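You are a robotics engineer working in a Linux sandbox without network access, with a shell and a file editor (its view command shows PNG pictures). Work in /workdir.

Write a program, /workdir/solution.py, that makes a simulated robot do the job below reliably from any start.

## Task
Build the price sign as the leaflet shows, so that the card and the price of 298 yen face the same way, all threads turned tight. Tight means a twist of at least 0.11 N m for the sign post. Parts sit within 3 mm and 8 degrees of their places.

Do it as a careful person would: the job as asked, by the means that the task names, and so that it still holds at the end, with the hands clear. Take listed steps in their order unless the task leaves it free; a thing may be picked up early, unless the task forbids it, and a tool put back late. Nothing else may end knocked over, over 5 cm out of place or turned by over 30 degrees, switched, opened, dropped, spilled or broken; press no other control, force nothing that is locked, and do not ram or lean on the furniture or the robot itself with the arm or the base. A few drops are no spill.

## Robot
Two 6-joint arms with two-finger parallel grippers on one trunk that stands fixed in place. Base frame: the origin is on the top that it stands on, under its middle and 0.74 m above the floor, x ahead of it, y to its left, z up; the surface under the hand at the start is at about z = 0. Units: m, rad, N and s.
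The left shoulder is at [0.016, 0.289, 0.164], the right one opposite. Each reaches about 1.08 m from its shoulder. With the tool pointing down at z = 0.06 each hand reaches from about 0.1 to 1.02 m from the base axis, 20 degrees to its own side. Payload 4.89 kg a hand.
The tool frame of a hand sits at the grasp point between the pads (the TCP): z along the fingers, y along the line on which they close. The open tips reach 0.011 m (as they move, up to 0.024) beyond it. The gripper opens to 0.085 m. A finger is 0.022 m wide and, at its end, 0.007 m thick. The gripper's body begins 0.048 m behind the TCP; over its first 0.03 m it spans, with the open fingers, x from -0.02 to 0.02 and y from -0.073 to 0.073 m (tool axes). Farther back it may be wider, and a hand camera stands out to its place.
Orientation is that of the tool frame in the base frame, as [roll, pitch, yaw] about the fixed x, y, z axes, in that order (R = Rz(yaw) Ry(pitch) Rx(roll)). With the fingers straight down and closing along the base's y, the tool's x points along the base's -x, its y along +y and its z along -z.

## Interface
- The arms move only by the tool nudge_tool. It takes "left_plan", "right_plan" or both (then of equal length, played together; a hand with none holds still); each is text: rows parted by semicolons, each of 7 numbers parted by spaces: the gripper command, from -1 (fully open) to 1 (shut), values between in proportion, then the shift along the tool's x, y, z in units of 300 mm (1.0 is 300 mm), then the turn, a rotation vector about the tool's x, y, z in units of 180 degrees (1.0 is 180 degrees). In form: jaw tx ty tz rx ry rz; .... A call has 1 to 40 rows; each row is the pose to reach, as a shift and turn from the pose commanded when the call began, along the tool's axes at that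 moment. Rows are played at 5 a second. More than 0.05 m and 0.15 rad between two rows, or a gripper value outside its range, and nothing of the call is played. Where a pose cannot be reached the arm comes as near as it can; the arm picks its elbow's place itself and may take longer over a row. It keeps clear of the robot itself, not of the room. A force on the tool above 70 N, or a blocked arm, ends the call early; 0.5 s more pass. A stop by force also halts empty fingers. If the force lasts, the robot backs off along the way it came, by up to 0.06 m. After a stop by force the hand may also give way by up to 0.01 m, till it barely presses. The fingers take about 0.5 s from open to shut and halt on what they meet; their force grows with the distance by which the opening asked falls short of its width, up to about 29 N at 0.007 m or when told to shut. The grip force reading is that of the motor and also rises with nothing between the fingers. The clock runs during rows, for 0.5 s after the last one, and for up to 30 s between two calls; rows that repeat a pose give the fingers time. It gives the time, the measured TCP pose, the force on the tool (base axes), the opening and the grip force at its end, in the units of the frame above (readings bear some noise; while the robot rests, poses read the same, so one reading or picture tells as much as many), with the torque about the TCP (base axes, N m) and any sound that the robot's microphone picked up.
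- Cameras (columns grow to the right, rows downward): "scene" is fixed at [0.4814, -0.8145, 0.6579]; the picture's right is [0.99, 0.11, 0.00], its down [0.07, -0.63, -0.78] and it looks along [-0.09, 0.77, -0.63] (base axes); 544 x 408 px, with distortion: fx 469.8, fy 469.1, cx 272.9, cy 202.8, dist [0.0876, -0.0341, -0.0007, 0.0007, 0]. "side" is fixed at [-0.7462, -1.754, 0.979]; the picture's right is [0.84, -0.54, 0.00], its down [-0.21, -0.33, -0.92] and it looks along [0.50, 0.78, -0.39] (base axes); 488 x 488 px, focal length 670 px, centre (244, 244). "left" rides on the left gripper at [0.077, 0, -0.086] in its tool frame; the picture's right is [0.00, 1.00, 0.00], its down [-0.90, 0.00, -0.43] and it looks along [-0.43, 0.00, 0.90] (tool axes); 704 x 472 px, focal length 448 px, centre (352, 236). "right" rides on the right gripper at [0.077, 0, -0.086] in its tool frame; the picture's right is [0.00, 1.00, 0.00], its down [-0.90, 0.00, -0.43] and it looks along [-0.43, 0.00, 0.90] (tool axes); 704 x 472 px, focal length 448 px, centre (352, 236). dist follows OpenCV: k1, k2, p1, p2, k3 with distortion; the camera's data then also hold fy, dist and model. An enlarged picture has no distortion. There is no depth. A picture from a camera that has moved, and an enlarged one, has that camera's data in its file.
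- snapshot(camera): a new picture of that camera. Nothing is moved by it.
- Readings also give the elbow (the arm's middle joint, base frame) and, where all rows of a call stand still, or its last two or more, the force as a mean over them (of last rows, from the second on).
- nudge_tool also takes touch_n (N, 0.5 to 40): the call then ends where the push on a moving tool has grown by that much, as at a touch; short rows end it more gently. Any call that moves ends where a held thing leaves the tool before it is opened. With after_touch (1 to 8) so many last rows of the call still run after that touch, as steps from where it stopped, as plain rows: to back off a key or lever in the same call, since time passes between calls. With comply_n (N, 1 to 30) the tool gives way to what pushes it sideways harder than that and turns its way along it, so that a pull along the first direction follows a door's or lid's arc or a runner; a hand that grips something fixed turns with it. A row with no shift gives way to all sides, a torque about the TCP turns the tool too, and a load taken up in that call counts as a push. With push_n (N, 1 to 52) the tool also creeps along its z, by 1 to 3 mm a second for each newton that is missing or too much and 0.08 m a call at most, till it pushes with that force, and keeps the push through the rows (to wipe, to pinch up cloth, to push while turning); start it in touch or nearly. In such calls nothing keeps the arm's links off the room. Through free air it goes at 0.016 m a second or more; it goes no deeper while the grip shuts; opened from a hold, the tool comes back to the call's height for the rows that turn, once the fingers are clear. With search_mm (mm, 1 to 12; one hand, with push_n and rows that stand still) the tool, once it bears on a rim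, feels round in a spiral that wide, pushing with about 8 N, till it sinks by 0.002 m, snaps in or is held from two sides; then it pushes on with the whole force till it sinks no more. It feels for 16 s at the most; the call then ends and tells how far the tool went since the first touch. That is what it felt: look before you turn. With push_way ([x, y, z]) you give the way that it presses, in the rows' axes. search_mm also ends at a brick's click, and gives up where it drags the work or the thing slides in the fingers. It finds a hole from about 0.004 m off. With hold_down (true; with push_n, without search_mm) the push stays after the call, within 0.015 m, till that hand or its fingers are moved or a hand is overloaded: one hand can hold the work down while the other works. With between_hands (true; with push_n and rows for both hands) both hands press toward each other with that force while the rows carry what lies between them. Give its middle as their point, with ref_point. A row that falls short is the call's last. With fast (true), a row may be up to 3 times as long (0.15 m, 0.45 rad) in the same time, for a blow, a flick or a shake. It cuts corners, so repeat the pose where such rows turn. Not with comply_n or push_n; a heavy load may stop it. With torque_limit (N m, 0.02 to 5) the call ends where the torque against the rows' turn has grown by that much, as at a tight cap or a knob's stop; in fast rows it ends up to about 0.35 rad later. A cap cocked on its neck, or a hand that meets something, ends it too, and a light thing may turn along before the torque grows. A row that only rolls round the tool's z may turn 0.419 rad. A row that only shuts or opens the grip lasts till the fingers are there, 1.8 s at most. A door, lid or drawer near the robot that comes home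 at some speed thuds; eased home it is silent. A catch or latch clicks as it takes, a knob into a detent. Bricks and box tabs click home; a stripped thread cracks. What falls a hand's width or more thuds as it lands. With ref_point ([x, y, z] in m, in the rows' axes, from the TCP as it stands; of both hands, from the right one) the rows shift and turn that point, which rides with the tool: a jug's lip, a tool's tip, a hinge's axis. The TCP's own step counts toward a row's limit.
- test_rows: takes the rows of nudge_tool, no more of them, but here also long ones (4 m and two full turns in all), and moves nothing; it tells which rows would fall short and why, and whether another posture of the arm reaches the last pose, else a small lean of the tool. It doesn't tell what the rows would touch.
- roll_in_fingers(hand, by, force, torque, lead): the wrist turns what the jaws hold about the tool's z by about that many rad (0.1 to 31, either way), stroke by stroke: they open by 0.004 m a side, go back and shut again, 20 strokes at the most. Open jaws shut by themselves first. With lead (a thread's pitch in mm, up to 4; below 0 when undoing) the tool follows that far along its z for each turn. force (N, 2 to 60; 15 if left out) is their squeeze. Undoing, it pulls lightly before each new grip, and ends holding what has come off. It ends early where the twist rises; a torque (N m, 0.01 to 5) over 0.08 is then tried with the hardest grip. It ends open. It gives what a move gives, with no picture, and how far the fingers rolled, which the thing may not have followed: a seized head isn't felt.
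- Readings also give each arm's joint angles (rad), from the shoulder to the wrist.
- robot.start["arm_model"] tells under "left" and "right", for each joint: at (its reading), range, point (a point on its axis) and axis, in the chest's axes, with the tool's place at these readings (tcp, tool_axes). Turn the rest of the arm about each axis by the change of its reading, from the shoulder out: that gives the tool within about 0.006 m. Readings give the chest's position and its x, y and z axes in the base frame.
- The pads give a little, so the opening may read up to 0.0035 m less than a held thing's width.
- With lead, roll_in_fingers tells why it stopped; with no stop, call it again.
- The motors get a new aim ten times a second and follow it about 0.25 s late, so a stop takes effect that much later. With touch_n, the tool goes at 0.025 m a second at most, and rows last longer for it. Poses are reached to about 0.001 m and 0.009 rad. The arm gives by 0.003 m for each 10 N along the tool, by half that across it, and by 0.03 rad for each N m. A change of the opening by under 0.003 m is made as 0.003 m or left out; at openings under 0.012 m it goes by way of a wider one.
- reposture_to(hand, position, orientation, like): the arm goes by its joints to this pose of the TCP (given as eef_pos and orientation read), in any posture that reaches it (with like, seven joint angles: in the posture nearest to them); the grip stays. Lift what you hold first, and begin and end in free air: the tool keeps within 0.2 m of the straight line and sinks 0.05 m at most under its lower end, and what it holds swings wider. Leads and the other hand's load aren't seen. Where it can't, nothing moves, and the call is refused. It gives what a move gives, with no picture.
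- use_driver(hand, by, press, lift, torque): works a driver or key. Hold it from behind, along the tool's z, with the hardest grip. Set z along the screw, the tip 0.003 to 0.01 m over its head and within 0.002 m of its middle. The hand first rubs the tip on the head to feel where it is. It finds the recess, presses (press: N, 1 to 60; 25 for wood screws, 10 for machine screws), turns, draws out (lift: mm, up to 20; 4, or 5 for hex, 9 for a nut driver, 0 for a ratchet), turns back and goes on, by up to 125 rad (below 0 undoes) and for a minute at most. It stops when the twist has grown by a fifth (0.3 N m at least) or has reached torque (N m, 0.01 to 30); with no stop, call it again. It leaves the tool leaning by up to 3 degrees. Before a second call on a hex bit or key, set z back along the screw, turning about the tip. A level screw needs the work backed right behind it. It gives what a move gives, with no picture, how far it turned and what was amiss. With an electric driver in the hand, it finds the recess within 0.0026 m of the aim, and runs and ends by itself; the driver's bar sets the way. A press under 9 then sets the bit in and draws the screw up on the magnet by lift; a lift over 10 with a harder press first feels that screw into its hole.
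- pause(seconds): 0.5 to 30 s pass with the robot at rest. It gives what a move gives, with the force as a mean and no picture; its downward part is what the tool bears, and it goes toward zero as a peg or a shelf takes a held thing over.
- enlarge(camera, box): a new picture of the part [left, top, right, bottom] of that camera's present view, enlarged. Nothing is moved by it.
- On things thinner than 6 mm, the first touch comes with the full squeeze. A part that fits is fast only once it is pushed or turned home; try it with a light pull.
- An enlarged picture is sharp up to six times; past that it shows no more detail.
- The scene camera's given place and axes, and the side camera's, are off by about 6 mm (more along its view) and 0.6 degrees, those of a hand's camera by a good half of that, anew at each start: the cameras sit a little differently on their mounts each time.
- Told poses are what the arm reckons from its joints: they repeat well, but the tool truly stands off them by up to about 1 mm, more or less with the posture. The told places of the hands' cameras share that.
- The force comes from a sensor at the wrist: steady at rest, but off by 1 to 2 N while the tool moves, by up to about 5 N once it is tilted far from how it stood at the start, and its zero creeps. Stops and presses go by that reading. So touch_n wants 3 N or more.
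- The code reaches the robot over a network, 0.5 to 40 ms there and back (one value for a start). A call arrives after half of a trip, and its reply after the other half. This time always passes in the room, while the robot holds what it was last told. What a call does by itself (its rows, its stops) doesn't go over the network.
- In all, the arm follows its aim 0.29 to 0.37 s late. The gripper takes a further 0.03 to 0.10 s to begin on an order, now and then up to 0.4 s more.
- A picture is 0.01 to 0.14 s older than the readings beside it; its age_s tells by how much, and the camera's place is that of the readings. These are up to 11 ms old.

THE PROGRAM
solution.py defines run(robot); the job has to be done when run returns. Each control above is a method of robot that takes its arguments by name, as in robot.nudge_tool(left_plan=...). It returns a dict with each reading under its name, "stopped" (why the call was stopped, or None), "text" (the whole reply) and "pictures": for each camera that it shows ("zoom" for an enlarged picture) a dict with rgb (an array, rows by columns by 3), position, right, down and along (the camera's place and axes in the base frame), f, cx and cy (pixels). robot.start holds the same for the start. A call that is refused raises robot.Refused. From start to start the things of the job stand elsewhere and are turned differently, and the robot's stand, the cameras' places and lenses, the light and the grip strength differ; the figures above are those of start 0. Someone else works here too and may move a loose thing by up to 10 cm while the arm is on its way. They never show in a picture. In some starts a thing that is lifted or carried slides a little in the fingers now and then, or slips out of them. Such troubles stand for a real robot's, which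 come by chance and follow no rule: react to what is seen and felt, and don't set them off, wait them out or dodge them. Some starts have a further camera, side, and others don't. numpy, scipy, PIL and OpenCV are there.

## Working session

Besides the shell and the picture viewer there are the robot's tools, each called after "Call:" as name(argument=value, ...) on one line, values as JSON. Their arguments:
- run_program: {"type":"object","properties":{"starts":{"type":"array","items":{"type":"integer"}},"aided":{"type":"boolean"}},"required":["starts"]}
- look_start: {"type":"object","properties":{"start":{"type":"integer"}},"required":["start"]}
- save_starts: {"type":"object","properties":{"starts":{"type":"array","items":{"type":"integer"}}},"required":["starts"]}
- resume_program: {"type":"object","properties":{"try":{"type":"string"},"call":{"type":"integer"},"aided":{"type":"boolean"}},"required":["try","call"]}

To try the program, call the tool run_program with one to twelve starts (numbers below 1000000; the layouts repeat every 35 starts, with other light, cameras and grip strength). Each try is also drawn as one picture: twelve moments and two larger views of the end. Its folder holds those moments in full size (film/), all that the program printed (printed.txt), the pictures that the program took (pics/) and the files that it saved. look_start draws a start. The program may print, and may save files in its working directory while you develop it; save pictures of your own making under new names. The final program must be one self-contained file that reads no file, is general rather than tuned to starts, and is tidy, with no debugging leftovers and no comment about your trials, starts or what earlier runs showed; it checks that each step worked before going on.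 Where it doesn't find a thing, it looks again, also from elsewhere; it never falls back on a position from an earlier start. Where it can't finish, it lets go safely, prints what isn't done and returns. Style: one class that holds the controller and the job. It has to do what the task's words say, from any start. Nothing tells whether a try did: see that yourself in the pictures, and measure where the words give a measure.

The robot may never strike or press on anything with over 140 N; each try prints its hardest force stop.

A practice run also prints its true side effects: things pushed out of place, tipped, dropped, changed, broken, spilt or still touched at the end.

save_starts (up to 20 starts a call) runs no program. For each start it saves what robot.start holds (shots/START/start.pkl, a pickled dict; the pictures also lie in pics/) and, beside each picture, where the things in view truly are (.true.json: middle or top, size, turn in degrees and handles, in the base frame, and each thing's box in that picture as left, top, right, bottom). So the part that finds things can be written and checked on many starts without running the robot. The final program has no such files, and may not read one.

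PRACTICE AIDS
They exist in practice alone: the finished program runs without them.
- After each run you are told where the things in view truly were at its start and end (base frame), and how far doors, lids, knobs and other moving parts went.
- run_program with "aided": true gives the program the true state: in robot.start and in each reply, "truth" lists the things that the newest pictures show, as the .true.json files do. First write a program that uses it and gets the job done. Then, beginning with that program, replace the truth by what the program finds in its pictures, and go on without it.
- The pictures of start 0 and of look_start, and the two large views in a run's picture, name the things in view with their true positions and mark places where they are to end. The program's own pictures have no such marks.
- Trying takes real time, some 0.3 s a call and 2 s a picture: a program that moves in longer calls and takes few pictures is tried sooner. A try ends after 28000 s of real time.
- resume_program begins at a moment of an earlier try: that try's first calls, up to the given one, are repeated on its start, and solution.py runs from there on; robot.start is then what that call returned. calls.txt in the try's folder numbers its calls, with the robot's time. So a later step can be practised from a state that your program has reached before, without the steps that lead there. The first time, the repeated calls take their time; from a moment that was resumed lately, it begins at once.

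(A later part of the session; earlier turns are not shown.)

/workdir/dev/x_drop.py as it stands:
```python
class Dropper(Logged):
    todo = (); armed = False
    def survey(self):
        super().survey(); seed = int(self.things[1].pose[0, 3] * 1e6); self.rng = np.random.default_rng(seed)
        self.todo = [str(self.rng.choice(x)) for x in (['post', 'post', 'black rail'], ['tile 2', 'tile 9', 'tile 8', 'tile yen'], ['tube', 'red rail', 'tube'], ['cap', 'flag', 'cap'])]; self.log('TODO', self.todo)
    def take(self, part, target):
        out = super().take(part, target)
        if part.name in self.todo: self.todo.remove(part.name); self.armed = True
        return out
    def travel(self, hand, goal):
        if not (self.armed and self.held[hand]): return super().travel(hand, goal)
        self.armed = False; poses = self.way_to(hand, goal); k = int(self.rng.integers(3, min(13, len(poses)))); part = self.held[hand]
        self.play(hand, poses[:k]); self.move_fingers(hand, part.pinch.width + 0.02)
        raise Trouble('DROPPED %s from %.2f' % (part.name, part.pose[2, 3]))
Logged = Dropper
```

Call:
run_program(starts=[0,5,8,10,12,15,18,20,16,30], aided=true)

```text
start 0: the program ran to its end; ended at 1356 s after 458 calls; force stops 0; side effects: sign tile yen is still touched; picture: runs/027_start0/film.png
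truly, at the start (base frame, m): spacer tube middle [0.399, -0.116, 0.026], turned -67.0 degrees; red end cap middle [0.259, -0.307, 0.013], turned 79.0 degrees; spacer tube middle [0.276, -0.398, 0.026], turned -49.0 degrees; red end cap middle [0.441, -0.404, 0.013], turned 87.0 degrees; black price rail middle [0.102, 0.205, 0.011], turned -38.0 degrees; red card rail middle [0.159, -0.022, 0.011], turned -102.0 degrees; yen tile middle [0.288, 0.361, 0.034], turned -102.0 degrees; eight tile middle [0.267, 0.263, 0.034], turned -102.0 degrees; two tile middle [0.257, 0.214, 0.034], turned -102.0 degrees; nine tile middle [0.246, 0.165, 0.034], turned -102.0 degrees; croquette card middle [0.494, 0.186, 0.051], turned -94.0 degrees; orange offer flag middle [0.199, -0.269, 0.033], turned -168.0 degrees; sign post middle [0.376, -0.266, 0.088], turned 77.0 degrees; sign post middle [0.357, -0.343, 0.088], turned 77.0 degrees; price sign leaflet middle [0.603, -0.205, 0.133], turned -94.0 degrees; card rack middle [0.495, 0.186, 0.01], turned -94.0 degrees
truly, at the end (base frame, m): spacer tube middle [0.399, -0.116, 0.026], turned -67.0 degrees; red end cap middle [0.259, -0.307, 0.013], turned 79.0 degrees; spacer tube middle [0.276, -0.398, 0.026], turned -49.0 degrees; red end cap middle [0.441, -0.404, 0.013], turned 87.0 degrees; black price rail middle [0.309, -0.039, 0.061], turned -90.0 degrees; red card rail middle [0.159, -0.022, 0.011], turned -102.0 degrees; yen tile middle [0.258, 0.219, 0.098], turned -75.0 degrees; eight tile middle [0.268, 0.264, 0.034], turned -102.0 degrees; two tile middle [0.307, 0.026, 0.084], turned -90.0 degrees; nine tile middle [0.247, 0.166, 0.034], turned -102.0 degrees; croquette card middle [0.494, 0.186, 0.051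], turned -94.0 degrees; orange offer flag middle [0.199, -0.269, 0.033], turned -168.0 degrees; sign post middle [0.309, 0.066, 0.086], turned 97.0 degrees; sign post middle [0.31, -0.144, 0.086], turned 120.0 degrees; tile rack middle [0.268, 0.263, 0.01], turned -102.0 degrees; five tile middle [0.279, 0.312, 0.034], turned -102.0 degrees

start 5: the program ran to its end; ended at 1398 s after 556 calls; force stops 0; side effects: none; picture: runs/027_start5/film.png
truly, at the start (base frame, m): spacer tube middle [0.505, -0.38, 0.026], turned 22.0 degrees; red end cap middle [0.498, -0.083, 0.013], turned 99.0 degrees; spacer tube middle [0.433, -0.386, 0.026], turned -163.0 degrees; red end cap middle [0.466, -0.237, 0.013], turned -168.0 degrees; black price rail middle [0.194, 0.495, 0.011], turned 108.0 degrees; red card rail middle [0.19, -0.031, 0.011], turned 52.0 degrees; yen tile middle [0.315, 0.487, 0.034], turned -82.0 degrees; eight tile middle [0.328, 0.388, 0.034], turned -82.0 degrees; two tile middle [0.335, 0.338, 0.034], turned -82.0 degrees; nine tile middle [0.341, 0.289, 0.034], turned -82.0 degrees; croquette card middle [0.541, 0.297, 0.051], turned -83.0 degrees; orange offer flag middle [0.132, -0.178, 0.033], turned 10.0 degrees; sign post middle [0.379, -0.073, 0.088], turned 88.0 degrees; sign post middle [0.376, -0.153, 0.088], turned 88.0 degrees; price sign leaflet middle [0.632, -0.066, 0.133], turned -88.0 degrees; card rack middle [0.542, 0.298, 0.01], turned -83.0 degrees
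truly, at the end (base frame, m): spacer tube middle [0.36, 0.005, 0.098], turned 83.0 degrees; red end cap middle [0.36, 0.215, 0.159], turned -64.0 degrees; spacer tube middle [0.36, 0.215, 0.098], turned 76.0 degrees; red end cap middle [0.36, 0.005, 0.159], turned -78.0 degrees; black price rail middle [0.36, 0.111, 0.061], turned 90.0 degrees; red card rail middle [0.36, 0.11, 0.135], turned 90.0 degrees; yen tile middle [0.36, 0.047, 0.084], turned -89.0 degrees; eight tile middle [0.36, 0.089, 0.084], turned -90.0 degrees; two tile middle [0.359, 0.175, 0.084], turned -90.0 degrees; nine tile middle [0.36, 0.132, 0.084], turned -90.0 degrees; croquette card middle [0.36, 0.11, 0.175], turned -90.0 degrees; orange offer flag middle [0.359, 0.11, 0.241], turned 90.0 degrees; sign post middle [0.359, 0.215, 0.086], turned 120.0 degrees; sign post middle [0.36, 0.005, 0.086], turned 120.0 degrees; tasting cup middle [0.344, -0.68, 0.025], turned 90.0 degrees; clay teapot middle [0.193, -0.807, 0.032], turned 0.0 degrees

start 8: the program ran to its end; ended at 1303 s after 473 calls; force stops 0; side effects: none; picture: runs/027_start8/film.png
truly, at the start (base frame, m): spacer tube middle [0.158, -0.006, 0.026], turned -173.0 degrees; red end cap middle [0.407, -0.383, 0.013], turned -31.0 degrees; spacer tube middle [0.241, -0.074, 0.026], turned 1.0 degrees; red end cap middle [0.313, -0.376, 0.013], turned 92.0 degrees; black price rail middle [0.16, 0.229, 0.011], turned -125.0 degrees; red card rail middle [0.117, -0.236, 0.011], turned 110.0 degrees; yen tile middle [0.3, 0.394, 0.034], turned -82.0 degrees; eight tile middle [0.314, 0.295, 0.034], turned -82.0 degrees; two tile middle [0.321, 0.245, 0.034], turned -82.0 degrees; nine tile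 middle [0.328, 0.196, 0.034], turned -82.0 degrees; croquette card middle [0.491, 0.17, 0.051], turned -70.0 degrees; orange offer flag middle [0.239, -0.293, 0.033], turned -149.0 degrees; sign post middle [0.382, -0.213, 0.088], turned 104.0 degrees; sign post middle [0.401, -0.291, 0.088], turned 104.0 degrees; price sign leaflet middle [0.623, -0.175, 0.133], turned -81.0 degrees; card rack middle [0.492, 0.17, 0.01], turned -70.0 degrees
truly, at the end (base frame, m): spacer tube middle [0.36, -0.095, 0.098], turned -172.0 degrees; red end cap middle [0.36, -0.094, 0.159], turned -62.0 degrees; spacer tube middle [0.36, 0.115, 0.098], turned 62.0 degrees; red end cap middle [0.36, 0.115, 0.159], turned 55.0 degrees; black price rail middle [0.36, 0.011, 0.061], turned -90.0 degrees; red card rail middle [0.36, 0.01, 0.135], turned 90.0 degrees; yen tile middle [0.36, -0.053, 0.084], turned -90.0 degrees; eight tile middle [0.36, -0.01, 0.084], turned -90.0 degrees; two tile middle [0.36, 0.075, 0.084], turned -90.0 degrees; nine tile middle [0.36, 0.033, 0.084], turned -90.0 degrees; croquette card middle [0.361, 0.01, 0.175], turned -90.0 degrees; orange offer flag middle [0.362, 0.011, 0.241], turned -90.0 degrees; sign post middle [0.36, 0.115, 0.086], turned 151.0 degrees; sign post middle [0.36, -0.095, 0.086], turned 90.0 degrees; tasting cup middle [0.344, -0.78, 0.025], turned 90.0 degrees; tasting cup middle [0.262, -0.78, 0.025], turned 90.0 degrees

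start 10: the program ran to its end; ended at 1378 s after 522 calls; force stops 0; side effects: none; picture: runs/027_start10/film.png
truly, at the start (base frame, m): spacer tube middle [0.4, -0.409, 0.026], turned -91.0 degrees; red end cap middle [0.147, -0.206, 0.013], turned -91.0 degrees; spacer tube middle [0.492, -0.477, 0.026], turned 24.0 degrees; red end cap middle [0.506, -0.272, 0.013], turned 16.0 degrees; black price rail middle [0.459, -0.054, 0.011], turned -83.0 degrees; red card rail middle [0.171, -0.094, 0.011], turned 31.0 degrees; yen tile middle [0.303, 0.29, 0.034], turned -98.0 degrees; eight tile middle [0.289, 0.191, 0.034], turned -98.0 degrees; two tile middle [0.282, 0.142, 0.034], turned -98.0 degrees; nine tile middle [0.275, 0.092, 0.034], turned -98.0 degrees; croquette card middle [0.488, 0.193, 0.051], turned -100.0 degrees; orange offer flag middle [0.33, -0.6, 0.033], turned 0.0 degrees; sign post middle [0.301, -0.354, 0.088], turned 92.0 degrees; sign post middle [0.304, -0.434, 0.088], turned 92.0 degrees; card rack middle [0.489, 0.192, 0.01], turned -100.0 degrees; price sign leaflet middle [0.643, -0.203, 0.133], turned -91.0 degrees
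truly, at the end (base frame, m): spacer tube middle [0.359, 0.015, 0.098], turned -164.0 degrees; red end cap middle [0.36, 0.015, 0.159], turned 147.0 degrees; spacer tube middle [0.36, -0.196, 0.098], turned 108.0 degrees; red end cap middle [0.36, -0.195, 0.159], turned -74.0 degrees; black price rail middle [0.36, -0.091, 0.061], turned -90.0 degrees; red card rail middle [0.36, -0.09, 0.135], turned 90.0 degrees; yen tile middle [0.361, -0.156, 0.084], turned -90.0 degrees; eight tile middle [0.36, -0.112, 0.084], turned -90.0 degrees; two tile middle [0.36, -0.026, 0.084], turned -90.0 degrees; nine tile middle [0.36, -0.069, 0.084], turned -90.0 degrees; croquette card middle [0.36, -0.09, 0.175], turned -90.0 degrees; orange offer flag middle [0.36, -0.091, 0.241], turned 91.0 degrees; sign post middle [0.36, 0.015, 0.086], turned 150.0 degrees; sign post middle [0.36, -0.195, 0.086], turned 149.0 degrees; tasting cup middle [0.344, -0.88, 0.025], turned 90.0 degrees; tasting cup middle [0.262, -0.88, 0.025], turned 90.0 degrees

start 12: the program ran to its end; ended at 976 s after 304 calls; force stops 0; side effects: none; picture: runs/027_start12/film.png
truly, at the start (base frame, m): spacer tube middle [0.346, -0.322, 0.026], turned -18.0 degrees; red end cap middle [0.152, -0.267, 0.013], turned -3.0 degrees; spacer tube middle [0.386, -0.165, 0.026], turned 23.0 degrees; red end cap middle [0.447, -0.363, 0.013], turned 4.0 degrees; black price rail middle [0.269, -0.105, 0.011], turned 98.0 degrees; red card rail middle [0.165, -0.009, 0.011], turned -82.0 degrees; yen tile middle [0.303, 0.412, 0.034], turned -85.0 degrees; eight tile middle [0.312, 0.312, 0.034], turned -85.0 degrees; two tile middle [0.316, 0.262, 0.034], turned -85.0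 degrees; nine tile middle [0.32, 0.213, 0.034], turned -85.0 degrees; croquette card middle [0.432, 0.298, 0.051], turned -103.0 degrees; orange offer flag middle [0.454, -0.472, 0.033], turned 6.0 degrees; sign post middle [0.471, -0.189, 0.088], turned 92.0 degrees; sign post middle [0.473, -0.269, 0.088], turned 92.0 degrees; price sign leaflet middle [0.64, -0.259, 0.133], turned -84.0 degrees; peg block middle [0.472, -0.229, 0.012], turned -88.0 degrees
truly, at the end (base frame, m): spacer tube middle [0.346, -0.322, 0.026], turned -18.0 degrees; red end cap middle [0.152, -0.267, 0.013], turned -3.0 degrees; spacer tube middle [0.386, -0.176, 0.026], turned 18.0 degrees; red end cap middle [0.447, -0.363, 0.013], turned 4.0 degrees; black price rail middle [0.361, -0.035, 0.061], turned 89.0 degrees; red card rail middle [0.165, -0.009, 0.011], turned -82.0 degrees; yen tile middle [0.304, 0.422, 0.039], turned -85.0 degrees; eight tile middle [0.313, 0.317, 0.034], turned -85.0 degrees; two tile middle [0.317, 0.273, 0.039], turned -85.0 degrees; nine tile middle [0.322, 0.217, 0.034], turned -85.0 degrees; croquette card middle [0.432, 0.298, 0.051], turned -103.0 degrees; orange offer flag middle [0.454, -0.472, 0.033], turned 6.0 degrees; sign post middle [0.363, 0.071, 0.086], turned 176.0 degrees; sign post middle [0.359, -0.139, 0.086], turned 90.0 degrees; five tile middle [0.361, 0.031, 0.09], turned 89.0 degrees; tile rack middle [0.313, 0.317, 0.01], turned -85.0 degrees

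start 15: the program ran to its end; ended at 1609 s after 542 calls; force stops 0; side effects: none; picture: runs/027_start15/film.png
truly, at the start (base frame, m): spacer tube middle [0.361, -0.338, 0.026], turned 158.0 degrees; red end cap middle [0.498, -0.169, 0.013], turned -116.0 degrees; spacer tube middle [0.508, 0.141, 0.026], turned 116.0 degrees; red end cap middle [0.233, -0.382, 0.013], turned -90.0 degrees; black price rail middle [0.196, 0.231, 0.011], turned -57.0 degrees; red card rail middle [0.203, -0.145, 0.011], turned 172.0 degrees; yen tile middle [0.34, 0.531, 0.034], turned -98.0 degrees; eight tile middle [0.326, 0.432, 0.034], turned -98.0 degrees; two tile middle [0.319, 0.382, 0.034], turned -98.0 degrees; nine tile middle [0.312, 0.333, 0.034], turned -98.0 degrees; croquette card middle [0.529, 0.37, 0.051], turned -70.0 degrees; orange offer flag middle [0.422, -0.271, 0.033], turned -166.0 degrees; sign post middle [0.429, -0.116, 0.088], turned 86.0 degrees; sign post middle [0.423, -0.196, 0.088], turned 86.0 degrees; price sign leaflet middle [0.642, -0.15, 0.133], turned -86.0 degrees; card rack middle [0.53, 0.37, 0.01], turned -70.0 degrees
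truly, at the end (base frame, m): spacer tube middle [0.359, 0.006, 0.098], turned -170.0 degrees; red end cap middle [0.359, 0.215, 0.159], turned -176.0 degrees; spacer tube middle [0.359, 0.216, 0.098], turned 86.0 degrees; red end cap middle [0.359, 0.005, 0.159], turned -61.0 degrees; black price rail middle [0.359, 0.111, 0.061], turned -90.0 degrees; red card rail middle [0.359, 0.11, 0.135], turned 90.0 degrees; yen tile middle [0.359, 0.047, 0.084], turned -90.0 degrees; eight tile middle [0.359, 0.089, 0.084], turned -90.0 degrees; two tile middle [0.359, 0.175, 0.084], turned -90.0 degrees; nine tile middle [0.36, 0.132, 0.084], turned -90.0 degrees; croquette card middle [0.461, 0.343, 0.002], turned -70.0 degrees; orange offer flag middle [0.422, -0.271, 0.033], turned -166.0 degrees; sign post middle [0.359, 0.216, 0.086], turned 121.0 degrees; sign post middle [0.359, 0.006, 0.086], turned 89.0 degrees; sign foot middle [0.359, 0.111, 0.011], turned -90.0 degrees; tile rack middle [0.328, 0.431, 0.01], turned -98.0 degrees

start 18: the program ran to its end; ended at 1563 s after 323 calls; force stops 0; side effects: none; picture: runs/027_start18/film.png
truly, at the start (base frame, m): spacer tube middle [0.486, -0.385, 0.026], turned -108.0 degrees; red end cap middle [0.382, -0.251, 0.013], turned -144.0 degrees; spacer tube middle [0.353, -0.173, 0.026], turned 53.0 degrees; red end cap middle [0.15, -0.294, 0.013], turned -5.0 degrees; black price rail middle [0.181, 0.18, 0.011], turned -116.0 degrees; red card rail middle [0.217, -0.147, 0.011], turned 119.0 degrees; yen tile middle [0.339, 0.438, 0.034], turned -95.0 degrees; eight tile middle [0.33, 0.338, 0.034], turned -95.0 degrees; two tile middle [0.326, 0.289, 0.034], turned -95.0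 degrees; nine tile middle [0.322, 0.239, 0.034], turned -95.0 degrees; croquette card middle [0.496, 0.26, 0.051], turned -117.0 degrees; orange offer flag middle [0.388, -0.505, 0.033], turned -148.0 degrees; sign post middle [0.468, -0.207, 0.088], turned 83.0 degrees; sign post middle [0.458, -0.286, 0.088], turned 83.0 degrees; price sign leaflet middle [0.635, -0.141, 0.133], turned -96.0 degrees; card rack middle [0.497, 0.259, 0.01], turned -117.0 degrees
truly, at the end (base frame, m): spacer tube middle [0.486, -0.385, 0.026], turned -108.0 degrees; red end cap middle [0.382, -0.251, 0.013], turned -144.0 degrees; spacer tube middle [0.353, -0.173, 0.026], turned 53.0 degrees; red end cap middle [0.15, -0.294, 0.013], turned -5.0 degrees; black price rail middle [0.361, 0.01, 0.061], turned -90.0 degrees; red card rail middle [0.217, -0.147, 0.011], turned 119.0 degrees; yen tile middle [0.339, 0.439, 0.034], turned -95.0 degrees; eight tile middle [0.331, 0.341, 0.034], turned -95.0 degrees; two tile middle [0.327, 0.297, 0.039], turned -95.0 degrees; nine tile middle [0.322, 0.24, 0.034], turned -95.0 degrees; croquette card middle [0.496, 0.26, 0.051], turned -117.0 degrees; orange offer flag middle [0.388, -0.505, 0.033], turned -148.0 degrees; sign post middle [0.36, 0.115, 0.086], turned 75.0 degrees; sign post middle [0.36, -0.095, 0.086], turned 60.0 degrees; tasting cup middle [0.344, -0.78, 0.025], turned 90.0 degrees; tasting cup middle [0.262, -0.78, 0.025], turned 90.0 degrees
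  c /= stddev[:, None]
  c /= stddev[None, :]

start 20: the program ran to its end; ended at 1008 s after 319 calls; force stops 0; side effects: none; picture: runs/027_start20/film.png
truly, at the start (base frame, m): spacer tube middle [0.401, -0.127, 0.026], turned -150.0 degrees; red end cap middle [0.235, -0.185, 0.013], turned 26.0 degrees; spacer tube middle [0.322, -0.187, 0.026], turned -103.0 degrees; red end cap middle [0.306, -0.375, 0.013], turned 11.0 degrees; black price rail middle [0.181, 0.06, 0.011], turned 108.0 degrees; red card rail middle [0.464, 0.102, 0.011], turned -89.0 degrees; yen tile middle [0.286, 0.446, 0.034], turned -81.0 degrees; eight tile middle [0.301, 0.348, 0.034], turned -81.0 degrees; two tile middle [0.309, 0.298, 0.034], turned -81.0 degrees; nine tile middle [0.317, 0.249, 0.034], turned -81.0 degrees; croquette card middle [0.417, 0.352, 0.051], turned -105.0 degrees; orange offer flag middle [0.283, -0.312, 0.033], turned 96.0 degrees; sign post middle [0.487, -0.128, 0.088], turned 92.0 degrees; sign post middle [0.49, -0.208, 0.088], turned 92.0 degrees; price sign leaflet middle [0.64, -0.195, 0.133], turned -91.0 degrees; card rack middle [0.419, 0.352, 0.01], turned -105.0 degrees
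truly, at the end (base frame, m): spacer tube middle [0.401, -0.127, 0.026], turned -150.0 degrees; red end cap middle [0.235, -0.185, 0.013], turned 26.0 degrees; spacer tube middle [0.322, -0.187, 0.026], turned -103.0 degrees; red end cap middle [0.306, -0.375, 0.013], turned 11.0 degrees; black price rail middle [0.36, 0.06, 0.061], turned 90.0 degrees; red card rail middle [0.464, 0.102, 0.011], turned -89.0 degrees; yen tile middle [0.285, 0.446, 0.034], turned -80.0 degrees; eight tile middle [0.302, 0.342, 0.033], turned 100.0 degrees; two tile middle [0.36, 0.124, 0.084], turned -90.0 degrees; nine tile middle [0.361, 0.081, 0.084], turned -90.0 degrees; croquette card middle [0.417, 0.352, 0.051], turned -105.0 degrees; orange offer flag middle [0.283, -0.312, 0.033], turned 96.0 degrees; sign post middle [0.36, 0.165, 0.086], turned 85.0 degrees; sign post middle [0.36, -0.045, 0.086], turned 119.0 degrees; tile rack middle [0.301, 0.348, 0.01], turned -80.0 degrees; five tile middle [0.293, 0.397, 0.034], turned -80.0 degrees

start 16: the program ran to its end; ended at 1354 s after 496 calls; force stops 0; side effects: none; picture: runs/027_start16/film.png
truly, at the start (base frame, m): spacer tube middle [0.519, -0.328, 0.026], turned -165.0 degrees; red end cap middle [0.224, -0.478, 0.013], turned -58.0 degrees; spacer tube middle [0.286, -0.095, 0.026], turned 107.0 degrees; red end cap middle [0.271, -0.261, 0.013], turned 117.0 degrees; black price rail middle [0.211, 0.025, 0.011], turned -101.0 degrees; red card rail middle [0.198, -0.247, 0.011], turned 102.0 degrees; yen tile middle [0.306, 0.295, 0.034], turned -83.0 degrees; eight tile middle [0.319, 0.195, 0.034], turned -83.0 degrees; two tile middle [0.325, 0.146, 0.034], turned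 -83.0 degrees; nine tile middle [0.331, 0.096, 0.034], turned -83.0 degrees; croquette card middle [0.468, 0.202, 0.051], turned -95.0 degrees; orange offer flag middle [0.168, -0.515, 0.033], turned -92.0 degrees; sign post middle [0.443, -0.357, 0.088], turned 72.0 degrees; sign post middle [0.418, -0.433, 0.088], turned 72.0 degrees; price sign leaflet middle [0.652, -0.294, 0.133], turned -88.0 degrees; card rack middle [0.469, 0.201, 0.01], turned -95.0 degrees
truly, at the end (base frame, m): spacer tube middle [0.359, -0.193, 0.098], turned -105.0 degrees; red end cap middle [0.359, -0.194, 0.159], turned 62.0 degrees; spacer tube middle [0.36, 0.016, 0.098], turned 160.0 degrees; red end cap middle [0.36, 0.017, 0.159], turned 73.0 degrees; black price rail middle [0.359, -0.088, 0.061], turned -90.0 degrees; red card rail middle [0.36, -0.089, 0.135], turned 90.0 degrees; yen tile middle [0.359, -0.153, 0.084], turned -90.0 degrees; eight tile middle [0.359, -0.11, 0.084], turned -90.0 degrees; two tile middle [0.359, -0.024, 0.084], turned -90.0 degrees; nine tile middle [0.359, -0.067, 0.084], turned -90.0 degrees; croquette card middle [0.36, -0.089, 0.175], turned -90.0 degrees; orange offer flag middle [0.359, -0.089, 0.241], turned 90.0 degrees; sign post middle [0.36, 0.017, 0.086], turned 117.0 degrees; sign post middle [0.359, -0.193, 0.086], turned 105.0 degrees; tasting cup middle [0.344, -0.88, 0.025], turned 90.0 degrees; tasting cup middle [0.262, -0.88, 0.025], turned 90.0 degrees

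start 30: the program ran to its end; ended at 1219 s after 460 calls; force stops 0; side effects: none; picture: runs/027_start30/film.png
truly, at the start (base frame, m): spacer tube middle [0.428, -0.112, 0.026], turned 144.0 degrees; red end cap middle [0.142, -0.061, 0.013], turned -153.0 degrees; spacer tube middle [0.357, -0.431, 0.026], turned -126.0 degrees; red end cap middle [0.238, -0.238, 0.013], turned 175.0 degrees; black price rail middle [0.204, 0.306, 0.011], turned 110.0 degrees; red card rail middle [0.233, -0.003, 0.011], turned -99.0 degrees; yen tile middle [0.314, 0.462, 0.034], turned -87.0 degrees; eight tile middle [0.32, 0.362, 0.034], turned -87.0 degrees; two tile middle [0.322, 0.312, 0.034], turned -87.0 degrees; nine tile middle [0.325, 0.262, 0.034], turned -87.0 degrees; croquette card middle [0.431, 0.357, 0.051], turned -100.0 degrees; orange offer flag middle [0.196, -0.371, 0.033], turned -90.0 degrees; sign post middle [0.367, -0.217, 0.088], turned 104.0 degrees; sign post middle [0.387, -0.294, 0.088], turned 104.0 degrees; price sign leaflet middle [0.591, -0.093, 0.133], turned -90.0 degrees; card rack middle [0.432, 0.357, 0.01], turned -100.0 degrees
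truly, at the end (base frame, m): spacer tube middle [0.359, 0.167, 0.098], turned -30.0 degrees; red end cap middle [0.359, 0.166, 0.159], turned -128.0 degrees; spacer tube middle [0.356, -0.043, 0.098], turned -38.0 degrees; red end cap middle [0.356, -0.043, 0.159], turned -96.0 degrees; black price rail middle [0.357, 0.062, 0.061], turned 89.0 degrees; red card rail middle [0.357, 0.062, 0.135], turned -90.0 degrees; yen tile middle [0.357, -0.002, 0.084], turned -91.0 degrees; eight tile middle [0.357, 0.04, 0.084], turned -91.0 degrees; two tile middle [0.358, 0.126, 0.084], turned -91.0 degrees; nine tile middle [0.358, 0.083, 0.084], turned -90.0 degrees; croquette card middle [0.357, 0.062, 0.175], turned -91.0 degrees; orange offer flag middle [0.358, 0.061, 0.241], turned -91.0 degrees; sign post middle [0.359, 0.167, 0.086], turned 125.0 degrees; sign post middle [0.356, -0.043, 0.086], turned -179.0 degrees; tasting cup middle [0.344, -0.73, 0.025], turned 90.0 degrees; tasting cup middle [0.262, -0.73, 0.025], turned 90.0 degrees
```

```bash
cd /workdir/dev; ls; wc -l p*.py x_log.py x_drop.py; cat lg2.sh
```

```text
a.txt
b.txt
ba.pkl
ba.py
bak
base0.py
chk_rows.py
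dry.py
dry_0.txt
dry_12.txt
dry_24.txt
dryb_1.txt
dryb_17.txt
dryc_16.txt
dryc_29.txt
dryd_0.txt
dryd_29.txt
e1.py
e2.py
e3.py
e4.py
exp1.py
exp2.py
exp3.py
exp_base.py
fing.py
foot.pkl
foot2.pkl
kin.py
leaf.png
lg.sh
lg2.sh
lib.py
m1.png
m2.png
mk.sh
mont.py
off.py
p1_head.py
p1_looks.py
p1_parts.py
p2_arm.py
p2_init.py
p3_plan.py
p4_find.py
p4_see.py
p5_job.py
r0.pk
r1.pk
scenes0.png
scenes1.png
scenes2.png
sub.py
t0.py
t1.py
t10.py
t11.py
t11s.py
t12.py
t13.py
t14.py
t14s.py
t15.py
t16.py
t17.py
t18.py
t19.py
t2.py
t20.py
t21.py
t22.py
t23.py
t24.py
t25.py
t26.py
t27.py
t28.py
t29.py
t3.py
t30.py
t31.py
t32.py
t4.py
t5.py
t6.py
t7.py
t8.py
t9.py
truth.py
x_carry.py
x_drop.py
x_exp.py
x_log.py
x_rail.py
x_truth.py
   108 p1_head.py
   117 p1_looks.py
    68 p1_parts.py
   177 p2_arm.py
    12 p2_init.py
   286 p3_plan.py
   285 p4_find.py
   237 p4_see.py
   407 p5_job.py
   112 x_log.py
    15 x_drop.py
  1824 total
#!/bin/bash
for d in /workdir/runs/$1*; do echo "== $(basename $d)"; grep -E "TROUBLE|FAIL|DONE|SOUGHT|NOTSEEN|ASIDE|force on|${2:-zzzz}" $d/log.txt | cut -d' ' -f2- | sed -E 's/; looking again//; s/; the commanded.*//; s/\[[^]]*\] ->/->/; s/the (left|right) arm did not get there/NGT/;s/\(stopped in row [0-9]+ \([a-z]* hand\)://; s/true-est/te/; s/^c[0-9]+ //; s/ on None//; s/TROUBLE/!/' | cut -c1-${W:-115} | uniq | head -${N:-30}; done
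```

```bash
cd /workdir/dev; cat p1_head.py p1_parts.py p1_looks.py p2_init.py
```

```text
"""Builds the price sign of the leaflet with two arms and their hand cameras.

Poses are 4 x 4 matrices. A part's frame has its origin in the middle of its underside, z up, x along its
length (the way its print is read) and its printed face toward -y. The sign's frame is that of its foot.
"""
from contextlib import contextmanager
from itertools import chain, islice, product

import cv2
import numpy as np
from scipy.ndimage import gaussian_filter1d, map_coordinates
from scipy.optimize import linear_sum_assignment
from scipy.spatial.transform import Rotation

HANDS = ("left", "right")
OTHER = {"left": "right", "right": "left"}
MIRROR = {"left": np.array([1.0, -1.0, 1.0]), "right": np.ones(3)}
UP = np.array([0.0, 0.0, 1.0])
DOWN = np.diag([-1.0, 1.0, -1.0, 1.0])
FULL_OPENING = 0.0852
FINGER_BEADS = 14

# The right arm; the left one is its mirror image.
ARM_BASE = np.array([0.06, -0.42, 0.164])
UPPER_ARM, FOREARM, WRIST_LINK, WRIST_OFFSET, HAND_LENGTH = 0.425, 0.392, 0.1, 0.134, 0.242


class Record:
    """A plain bundle of named values."""

    def __init__(self, **values):
        vars(self).update(values)


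class Trouble(Exception):
    """A step did not work out."""


def shift(x=0.0, y=0.0, z=0.0):
    pose = np.eye(4)
    pose[:3, 3] = x, y, z
    return pose


def turn(x=0.0, y=0.0, z=0.0):
    pose = np.eye(4)
    pose[:3, :3] = Rotation.from_rotvec([x, y, z]).as_matrix()
    return pose


def flat(x, y, z=0.0, yaw=0.0):
    return shift(x, y, z) @ turn(z=yaw)


def moved(pose, points):
    return np.asarray(points) @ pose[:3, :3].T + pose[:3, 3]


def inverse(pose):
    return np.linalg.inv(pose)


def rotation_vector(pose):
    return Rotation.from_matrix(pose[:3, :3]).as_rotvec()


def heading(pose):
    return np.arctan2(pose[1, 0], pose[0, 0])


def wrapped(angle, period=2 * np.pi):
    return (angle + period / 2) % period - period / 2


def apart(a, b):
    """Level distance between the origins of two poses."""
    return np.hypot(*(a[:2, 3] - b[:2, 3]))


def stands(pose):
    return pose[2, 2] > 0.95


def unit(v):
    return v / np.maximum(np.linalg.norm(v, axis=-1, keepdims=True), 1e-12)


def beads(a, b, radius, count):
    """Spheres (x, y, z, radius) on the line from a to b."""
    centres = np.linspace(a, b, count)
    return np.c_[centres, np.full(count, radius)]


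def box(length, width, bottom, top, x=0.0, y=0.0):
    """A solid: its middle, its half sizes and whether it is round."""
    return x, y, (bottom + top) / 2, length / 2, width / 2, (top - bottom) / 2, 0


def drum(diameter, bottom, top, x=0.0):
    return x, 0, (bottom + top) / 2, diameter / 2, diameter / 2, (top - bottom) / 2, 1


CAMERA_TILT = 0.4447
CAMERA = shift(0.077, 0, -0.086) @ turn(y=-CAMERA_TILT) @ turn(z=np.pi / 2)
FOCAL_LENGTH, PICTURE_SIZE = 448.0, np.array([704, 472])
TRUNK = np.vstack([beads([0, 0, 0.01], [0, 0, 0.04], 0.047, 2), beads([-0.1, 0, 0.09], [0.04, 0, 0.09], 0.035, 5),
                   beads([0.02, 0, 0.1], [-0.22, 0, 0.8], 0.028, 22)])

STUDS = (-0.105, 0.105)
RAIL = [box(0.21, 0.017, 0, 0.022), *(drum(0.025, 0, 0.022, x) for x in STUDS)]
SHAPES = {kind: np.array(solids) for kind, solids in {
    "foot": [box(0.26, 0.09, 0, 0.01), *(drum(0.008, 0.01, 0.021, x) for x in STUDS)],
    "post": [drum(0.022, 0, 0.04), drum(0.01, 0.04, 0.151)],
    "black rail": RAIL,
    "red rail": RAIL,
    "tile": [box(0.036, 0.005, 0, 0.056)],
    "tube": [drum(0.022, 0, 0.052)],
    "cap": [drum(0.022, 0, 0.026)],
    "card": [box(0.17, 0.004, 0, 0.09)],
    "flag": [box(0.04, 0.018, 0, 0.016), box(0.058, 0.004, 0.016, 0.065)],
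    "peg block": [box(0.15, 0.06, 0, 0.012)],
    "tile rack": [box(0.26, 0.044, 0, 0.02)],
    "card rack": [box(0.2, 0.06, 0, 0.02)],
    "leaflet": [box(0.42, 0.19 - y, 0, 0.023 + y * 1.45, y=0.095 + y / 2) for y in np.arange(12) * 0.0152],
}.items()}

ROUND = np.arange(12) * np.pi / 6
ROUND_KINDS = ("post", "tube", "cap")
RAILS = ("black rail", "red rail")
LEANING = ("tile", "card")
# The turns about the upright after which a part looks the same.
TURNS = {**dict.fromkeys(ROUND_KINDS, ROUND), **dict.fromkeys((*RAILS, "flag"), (0, np.pi)), **dict.fromkeys(LEANING, (0,))}


def pinch(height, width, opening, places=(0,), frame=np.eye(4), mounts=True):
    """A way to hold a part: a frame in it whose y the fingers close along, the places along its x (the best first),
    the part's width there, the opening to come with, and whether the part can be mounted like that."""
    return Record(frame=shift(z=height) @ frame, width=width, opening=opening, places=places, mounts=mounts)


ENDWISE, EDGEWISE = turn(x=np.pi / 2), turn(z=np.pi / 2)
# A part that stands is taken by its first pinch.
PINCHES = {
    "post": [pinch(0.119, 0.01, 0.032), pinch(0.026, 0.022, 0.042, mounts=False),
             *(pinch(height, 0.01, 0.022, mounts=False) for height in (0.058, 0.082))],
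    **dict.fromkeys(RAILS, [pinch(0.016, 0.017, 0.036, (0, -0.04, 0.04, -0.07, 0.07))]),
    "tile": [pinch(0.037, 0.005, 0.022), pinch(0.028, 0.056, 0.068, frame=ENDWISE, mounts=False),
             *(pinch(height, 0.036, 0.046, frame=EDGEWISE, mounts=False) for height in (0.043, 0.028, 0.013))],
    "tube": [pinch(0.033, 0.022, 0.042), pinch(0.026, 0.052, 0.068, frame=ENDWISE, mounts=False)],
    "cap": [pinch(0.0155, 0.022, 0.042), pinch(0.013, 0.026, 0.042, frame=ENDWISE, mounts=False)],
    "card": [pinch(0.062, 0.004, 0.026)],
    "flag": [pinch(0.037, 0.004, 0.026, (0, -0.012, 0.012)), pinch(0.0416, 0.058, 0.072, frame=EDGEWISE, mounts=False)],
}
SLOTS = (-0.063, -0.021, 0.021, 0.063)
RACK_SLOTS = (-0.1, -0.05, 0, 0.05, 0.1)
PEGS = (-0.04, 0.04)
# The leaflet's steps: the part, its seat along and above the foot, and how far it slides in.
STEPS = [*(("post", x, 0.01, 0.011) for x in STUDS),
         ("black rail", 0, 0.05, 0.111),
         *((f"tile {mark}", x, 0.056, 0.016) for mark, x in zip(("2", "9", "8", "yen"), SLOTS)),
         *(("tube", x, 0.072, 0.089) for x in STUDS),
         ("red rail", 0, 0.124, 0.037),
         *(("cap", x, 0.146, 0.015) for x in STUDS),
         ("card", 0, 0.13, 0.016),
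         ("flag", 0, 0.208, 0.012)]
# How far over its seat a part may bear and count as put in; a post first meets its thread.
BEARING = {"post": (0.0018, 0.007), **dict.fromkeys(RAILS, (-0.005, 0.01))}
# Twists on a post: with a margin over what counts as tight, and at the firm end of its thread.
TIGHT, FIRM = 0.135, 0.24
PINCH_DEPTH = 0.012
TILTS = np.radians([0, 12, -12, 24, -24, 36, -36, 45, -45, 54, -54, 63, -63])
ALL_TILTS = np.radians(np.arange(-180, 180, 9))
PARKS = (-0.9, -1.5, -2.2)
LEVELS = (0.15, 0.2, 0.25, 0.3, 0.35, 0.42)


# What the cameras see of each thing: convex pieces, each with the tint that sets it off and whether it belongs to
# the thing's outline or is a mark on its surface.
def block(length, width, bottom, top, x=0.0):
    return np.unique(list(product((x - length / 2, x + length / 2), (-width / 2, width / 2), (bottom, top))), axis=0)


def rounded(length, width, height, radius):
    """A block with all its edges rounded."""
    insets = radius * (1 - np.cos(np.radians([0, 45, 90])))
    return np.vstack([block(length - 2 * a, width - 2 * a, b, height - b) for a, b in zip(insets, insets[::-1])])


def rings(*sizes, x=0.0):
    """Points on level circles, each given by its diameter and height."""
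    angles = np.arange(28) * np.pi / 14
    return np.vstack([np.c_[x + diameter / 2 * np.cos(angles), diameter / 2 * np.sin(angles), np.full(28, z)] for diameter, z in sizes])


def sheet(left, right, front, back):
    """A patch on the leaflet's slope."""
    return np.array([(x, y, 0.002 + 1.428 * y) for x in (left, right) for y in (front, back)])


def body(tint, *pieces):
    return [(tint, True, piece) for piece in pieces]


def marks(tint, *pieces):
    return [(tint, False, piece) for piece in pieces]


RAIL_BODY = [block(0.21, 0.017, 0, 0.022), *(rings((0.025, 0), (0.025, 0.022), x=x) for x in STUDS)]
STAR = [np.array([(0.03 * np.cos(angle), y, 0.0416 + 0.024 * np.sin(angle)) for angle in ROUND[first::3] + np.pi / 12
                  for y in (-0.002, 0.002)]) for first in range(3)]
LOOKS = {
    "foot": body("dark", rounded(0.26, 0.09, 0.01, 0.003)) + marks("bright", *(rings((0.0062, 0.021), x=x) for x in STUDS)),
    "post": marks("bright", rings((0.022, 0.04)), rings((0.0066, 0.151))),
    "black rail": body("dark", *RAIL_BODY) + marks("dim", *(block(0.038, 0.0054, 0.022, 0.022, x) for x in SLOTS)),
    "red rail": body("red", *RAIL_BODY) + marks("dim", block(0.172, 0.005, 0.022, 0.022)),
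    "tile": body("yellow", block(0.036, 0.005, 0, 0.056)) + marks("any", block(0.036, 0.005, 0.056, 0.056)),
    "tube": marks("shiny", rings((0.022, 0.052))) + marks("dark", rings((0.0126, 0.052))) + body("any", rings((0.022, 0), (0.022, 0.052))),
    "cap": body("red", rings((0.022, 0), (0.022, 0.019), (0.017, 0.0235), (0.006, 0.026))),
    "card": marks("bright", block(0.17, 0.004, 0.09, 0.09)) + body("shiny", block(0.17, 0.004, 0, 0.09)),
    "flag": body("orange", block(0.04, 0.0184, 0, 0.016), *STAR),
    "peg block": body("wood", rounded(0.15, 0.06, 0.012, 0.0015)),
    "tile rack": body("wood", block(0.26, 0.044, 0, 0.02)) + marks("dim", *(block(0.038, 0.0056, 0.02, 0.02, x) for x in RACK_SLOTS)),
    "card rack": body("wood", block(0.2, 0.06, 0, 0.02)),
    "leaflet": marks("ink", sheet(0.059, 0.193, 0.012, 0.036)) + marks("bright", sheet(-0.21, 0.21, 0, 0.184)),
}
LOOKS_LYING = {**LOOKS, "tube": body("bright", rings((0.022, 0), (0.022, 0.052))),
               "post": body("bright", rings((0.022, 0), (0.022, 0.04)), rings((0.01, 0.04), (0.01, 0.151)))}
BODY = {kind: pieces[0][0] for kind, pieces in LOOKS.items() if pieces[0][1]}


def looks(kind, pose):
    return (LOOKS if stands(pose) else LOOKS_LYING)[kind]


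def resting(kind, *rotations):
    """The poses of a part that rests on the table, turned like this."""
    corners = np.vstack([piece for *_, piece in LOOKS[kind] + LOOKS_LYING[kind]])
    return [shift(z=-moved(rotation, corners)[:, 2].min()) @ rotation for rotation in rotations]


# How a part may come to rest when it falls over; it can be laid down in the first of these poses.
ON_ITS_BACK = turn(x=-np.pi / 2)
FALLEN = {"post": resting("post", turn(y=1.625)), "tube": resting("tube", turn(y=np.pi / 2)), "cap": resting("cap", turn(y=np.pi / 2)),
          "flag": resting("flag", turn(x=-0.14) @ ON_ITS_BACK, turn(y=1.33)),
          "tile": resting("tile", *(turn(*slope) @ ON_ITS_BACK for slope in ((0, 0), (0.55, 0), (0, 0.55), (1.1, 0), (0, 1.2))))}
LAID = {kind: [rests[0] @ turn(z=yaw) for yaw in (0, np.pi)] for kind, rests in FALLEN.items()}
FAINT = 0.03
# The least and the most redness, yellowness and brightness (the table's is 1) of each tint.
COLOURS = {"red": ((0.27, -0.1, 0.2), (1, 0.13, 1.1)), "orange": ((0.22, 0.14, 0.2), (1, 0.6, 1.1)),
           "yellow": ((-0.05, 0.26, 0.4), (0.15, 1, 2)), "wood": ((0.045, 0.075, 0.55), (0.16, 0.25, 1.5)),
           "dark": ((-0.06, -0.08, 0), (0.05, 0.04, 0.62)), "ink": ((-0.06, -0.08, 0), (1, 0.08, 0.62)),
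           **dict.fromkeys(("bright", "shiny"), ((-0.05, -0.1, 1.16), (0.07, 0.08, 9)))}
# What stands on the table and how many of it, in the order in which it is looked for.
STOCK = {"foot": 1, "tile rack": 1, "card rack": 1, "peg block": 1, "red rail": 1, "black rail": 1, "leaflet": 1,
         "post": 2, "flag": 1, "cap": 2, "tube": 2}
TABLE = (-0.2, -0.7), (0.72, 0.68)
FAR_SIDE = (0.25, -0.7), TABLE[1]
CELL = 0.002
# Where the right hand's camera first looks down from (x, y, yaw), and the parts of its picture that show the fingers.
SURVEY = (0.24, -0.02, 0.4), (0.42, -0.05, 0), (0.4, -0.4, 0), (0.27, -0.34, 0)
FINGER_WINDOWS = (0, 295, 264, 472), (440, 295, 704, 472)
SURE = 0.55
# Points on the printed part of a face, in rows from the top.
PRINTS = {kind: np.stack(np.meshgrid(np.linspace(-half, half, 25), -front, np.linspace(top, bottom, 33), indexing="ij"), -1)[:, 0].swapaxes(0, 1)
          for kind, (half, front, top, bottom) in {"tile": (0.016, 0.0026, 0.054, 0.017), "card": (0.08, 0.0035, 0.085, 0.025)}.items()}
MARKS = "2", "5", "8", "9", "yen"
GLYPHS = np.array([[[sign == "#" for sign in glyph] for glyph in row.split()] for row in """\
    ...#####...  .#########.  ...#####...  ...#####...  ...........
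    .#########.  .#########.  .#########.  ..########.  ...........
    .##########  .####......  ##########.  .##########  ...........
    #####..####  .###.......  ####...####  .####..####  ...........
    #####..####  .########..  ####..#####  #####..####  ###########
    .#....#####  .#########.  .#########.  #####..####  ##..###..##
    ......####.  .####.#####  .########..  .##########  ##...#...##
    .....####..  .......####  ##########.  .##########  ##...#...##
    ....#####..  .......####  ####...####  ...########  ###########
    ..#####....  ####...####  ####..#####  .......####  ###########
    ..####.....  #####..####  ####..#####  .####..####  ##.......##
    .##########  ###########  ##########.  .####.#####  ##.......##
    ###########  .#########.  .#########.  .#########.  ##......###
    ###########  ..#######..  ..#######..  ..#######..  ##.....####""".splitlines()], float).swapaxes(0, 1)

# A finger as boxes (length, distance from the pad's face, width, back and front end behind the tip) ...
FINGER = [(0.0235, -0.0004, 0.008, 0.04, -0.0008), (0.022, 0.002, 0.02, 0.08, 0.01), (0.042, 0.002, 0.07, 0.1, 0.039)]
# ... and the edges that the camera sees of it when it is fully open (mm).
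FINGER_EDGES = [("dark", (10.16, 43.8, 9.05), (10.16, 48.1, 9.05)),
                ("dark", (-6, 42.6, 11.25), (6, 42.6, 11.25)),
                ("dark", (-10.97, 42.633, -22.75), (-10.97, 42.606, 5.25)),
                ("dark", (10.97, 49.175, 6.25), (10.97, 49.18, 0.25)),
                ("bright", (10.97, 49.184, -3.75), (10.97, 49.204, -23.75)),
                ("bright", (10.97, 48.64, -26.14), (10.97, 45.14, -26.14))]


class SignBuilder:
    def __init__(self, robot):
        self.robot, self.reading = robot, robot.start
        self.aim = {hand: self.tool(hand) for hand in HANDS}
        self.jaw = dict.fromkeys(HANDS, -1.0)
        self.held = dict.fromkeys(HANDS)
        self.busy = "right"
        self.things, self.sign, self.misses = [], None, []
        self.headroom = 0.29
        self.mounts = dict.fromkeys(HANDS, CAMERA)
        self.greys = dict.fromkeys(HANDS, np.full(3, 140.0))
```

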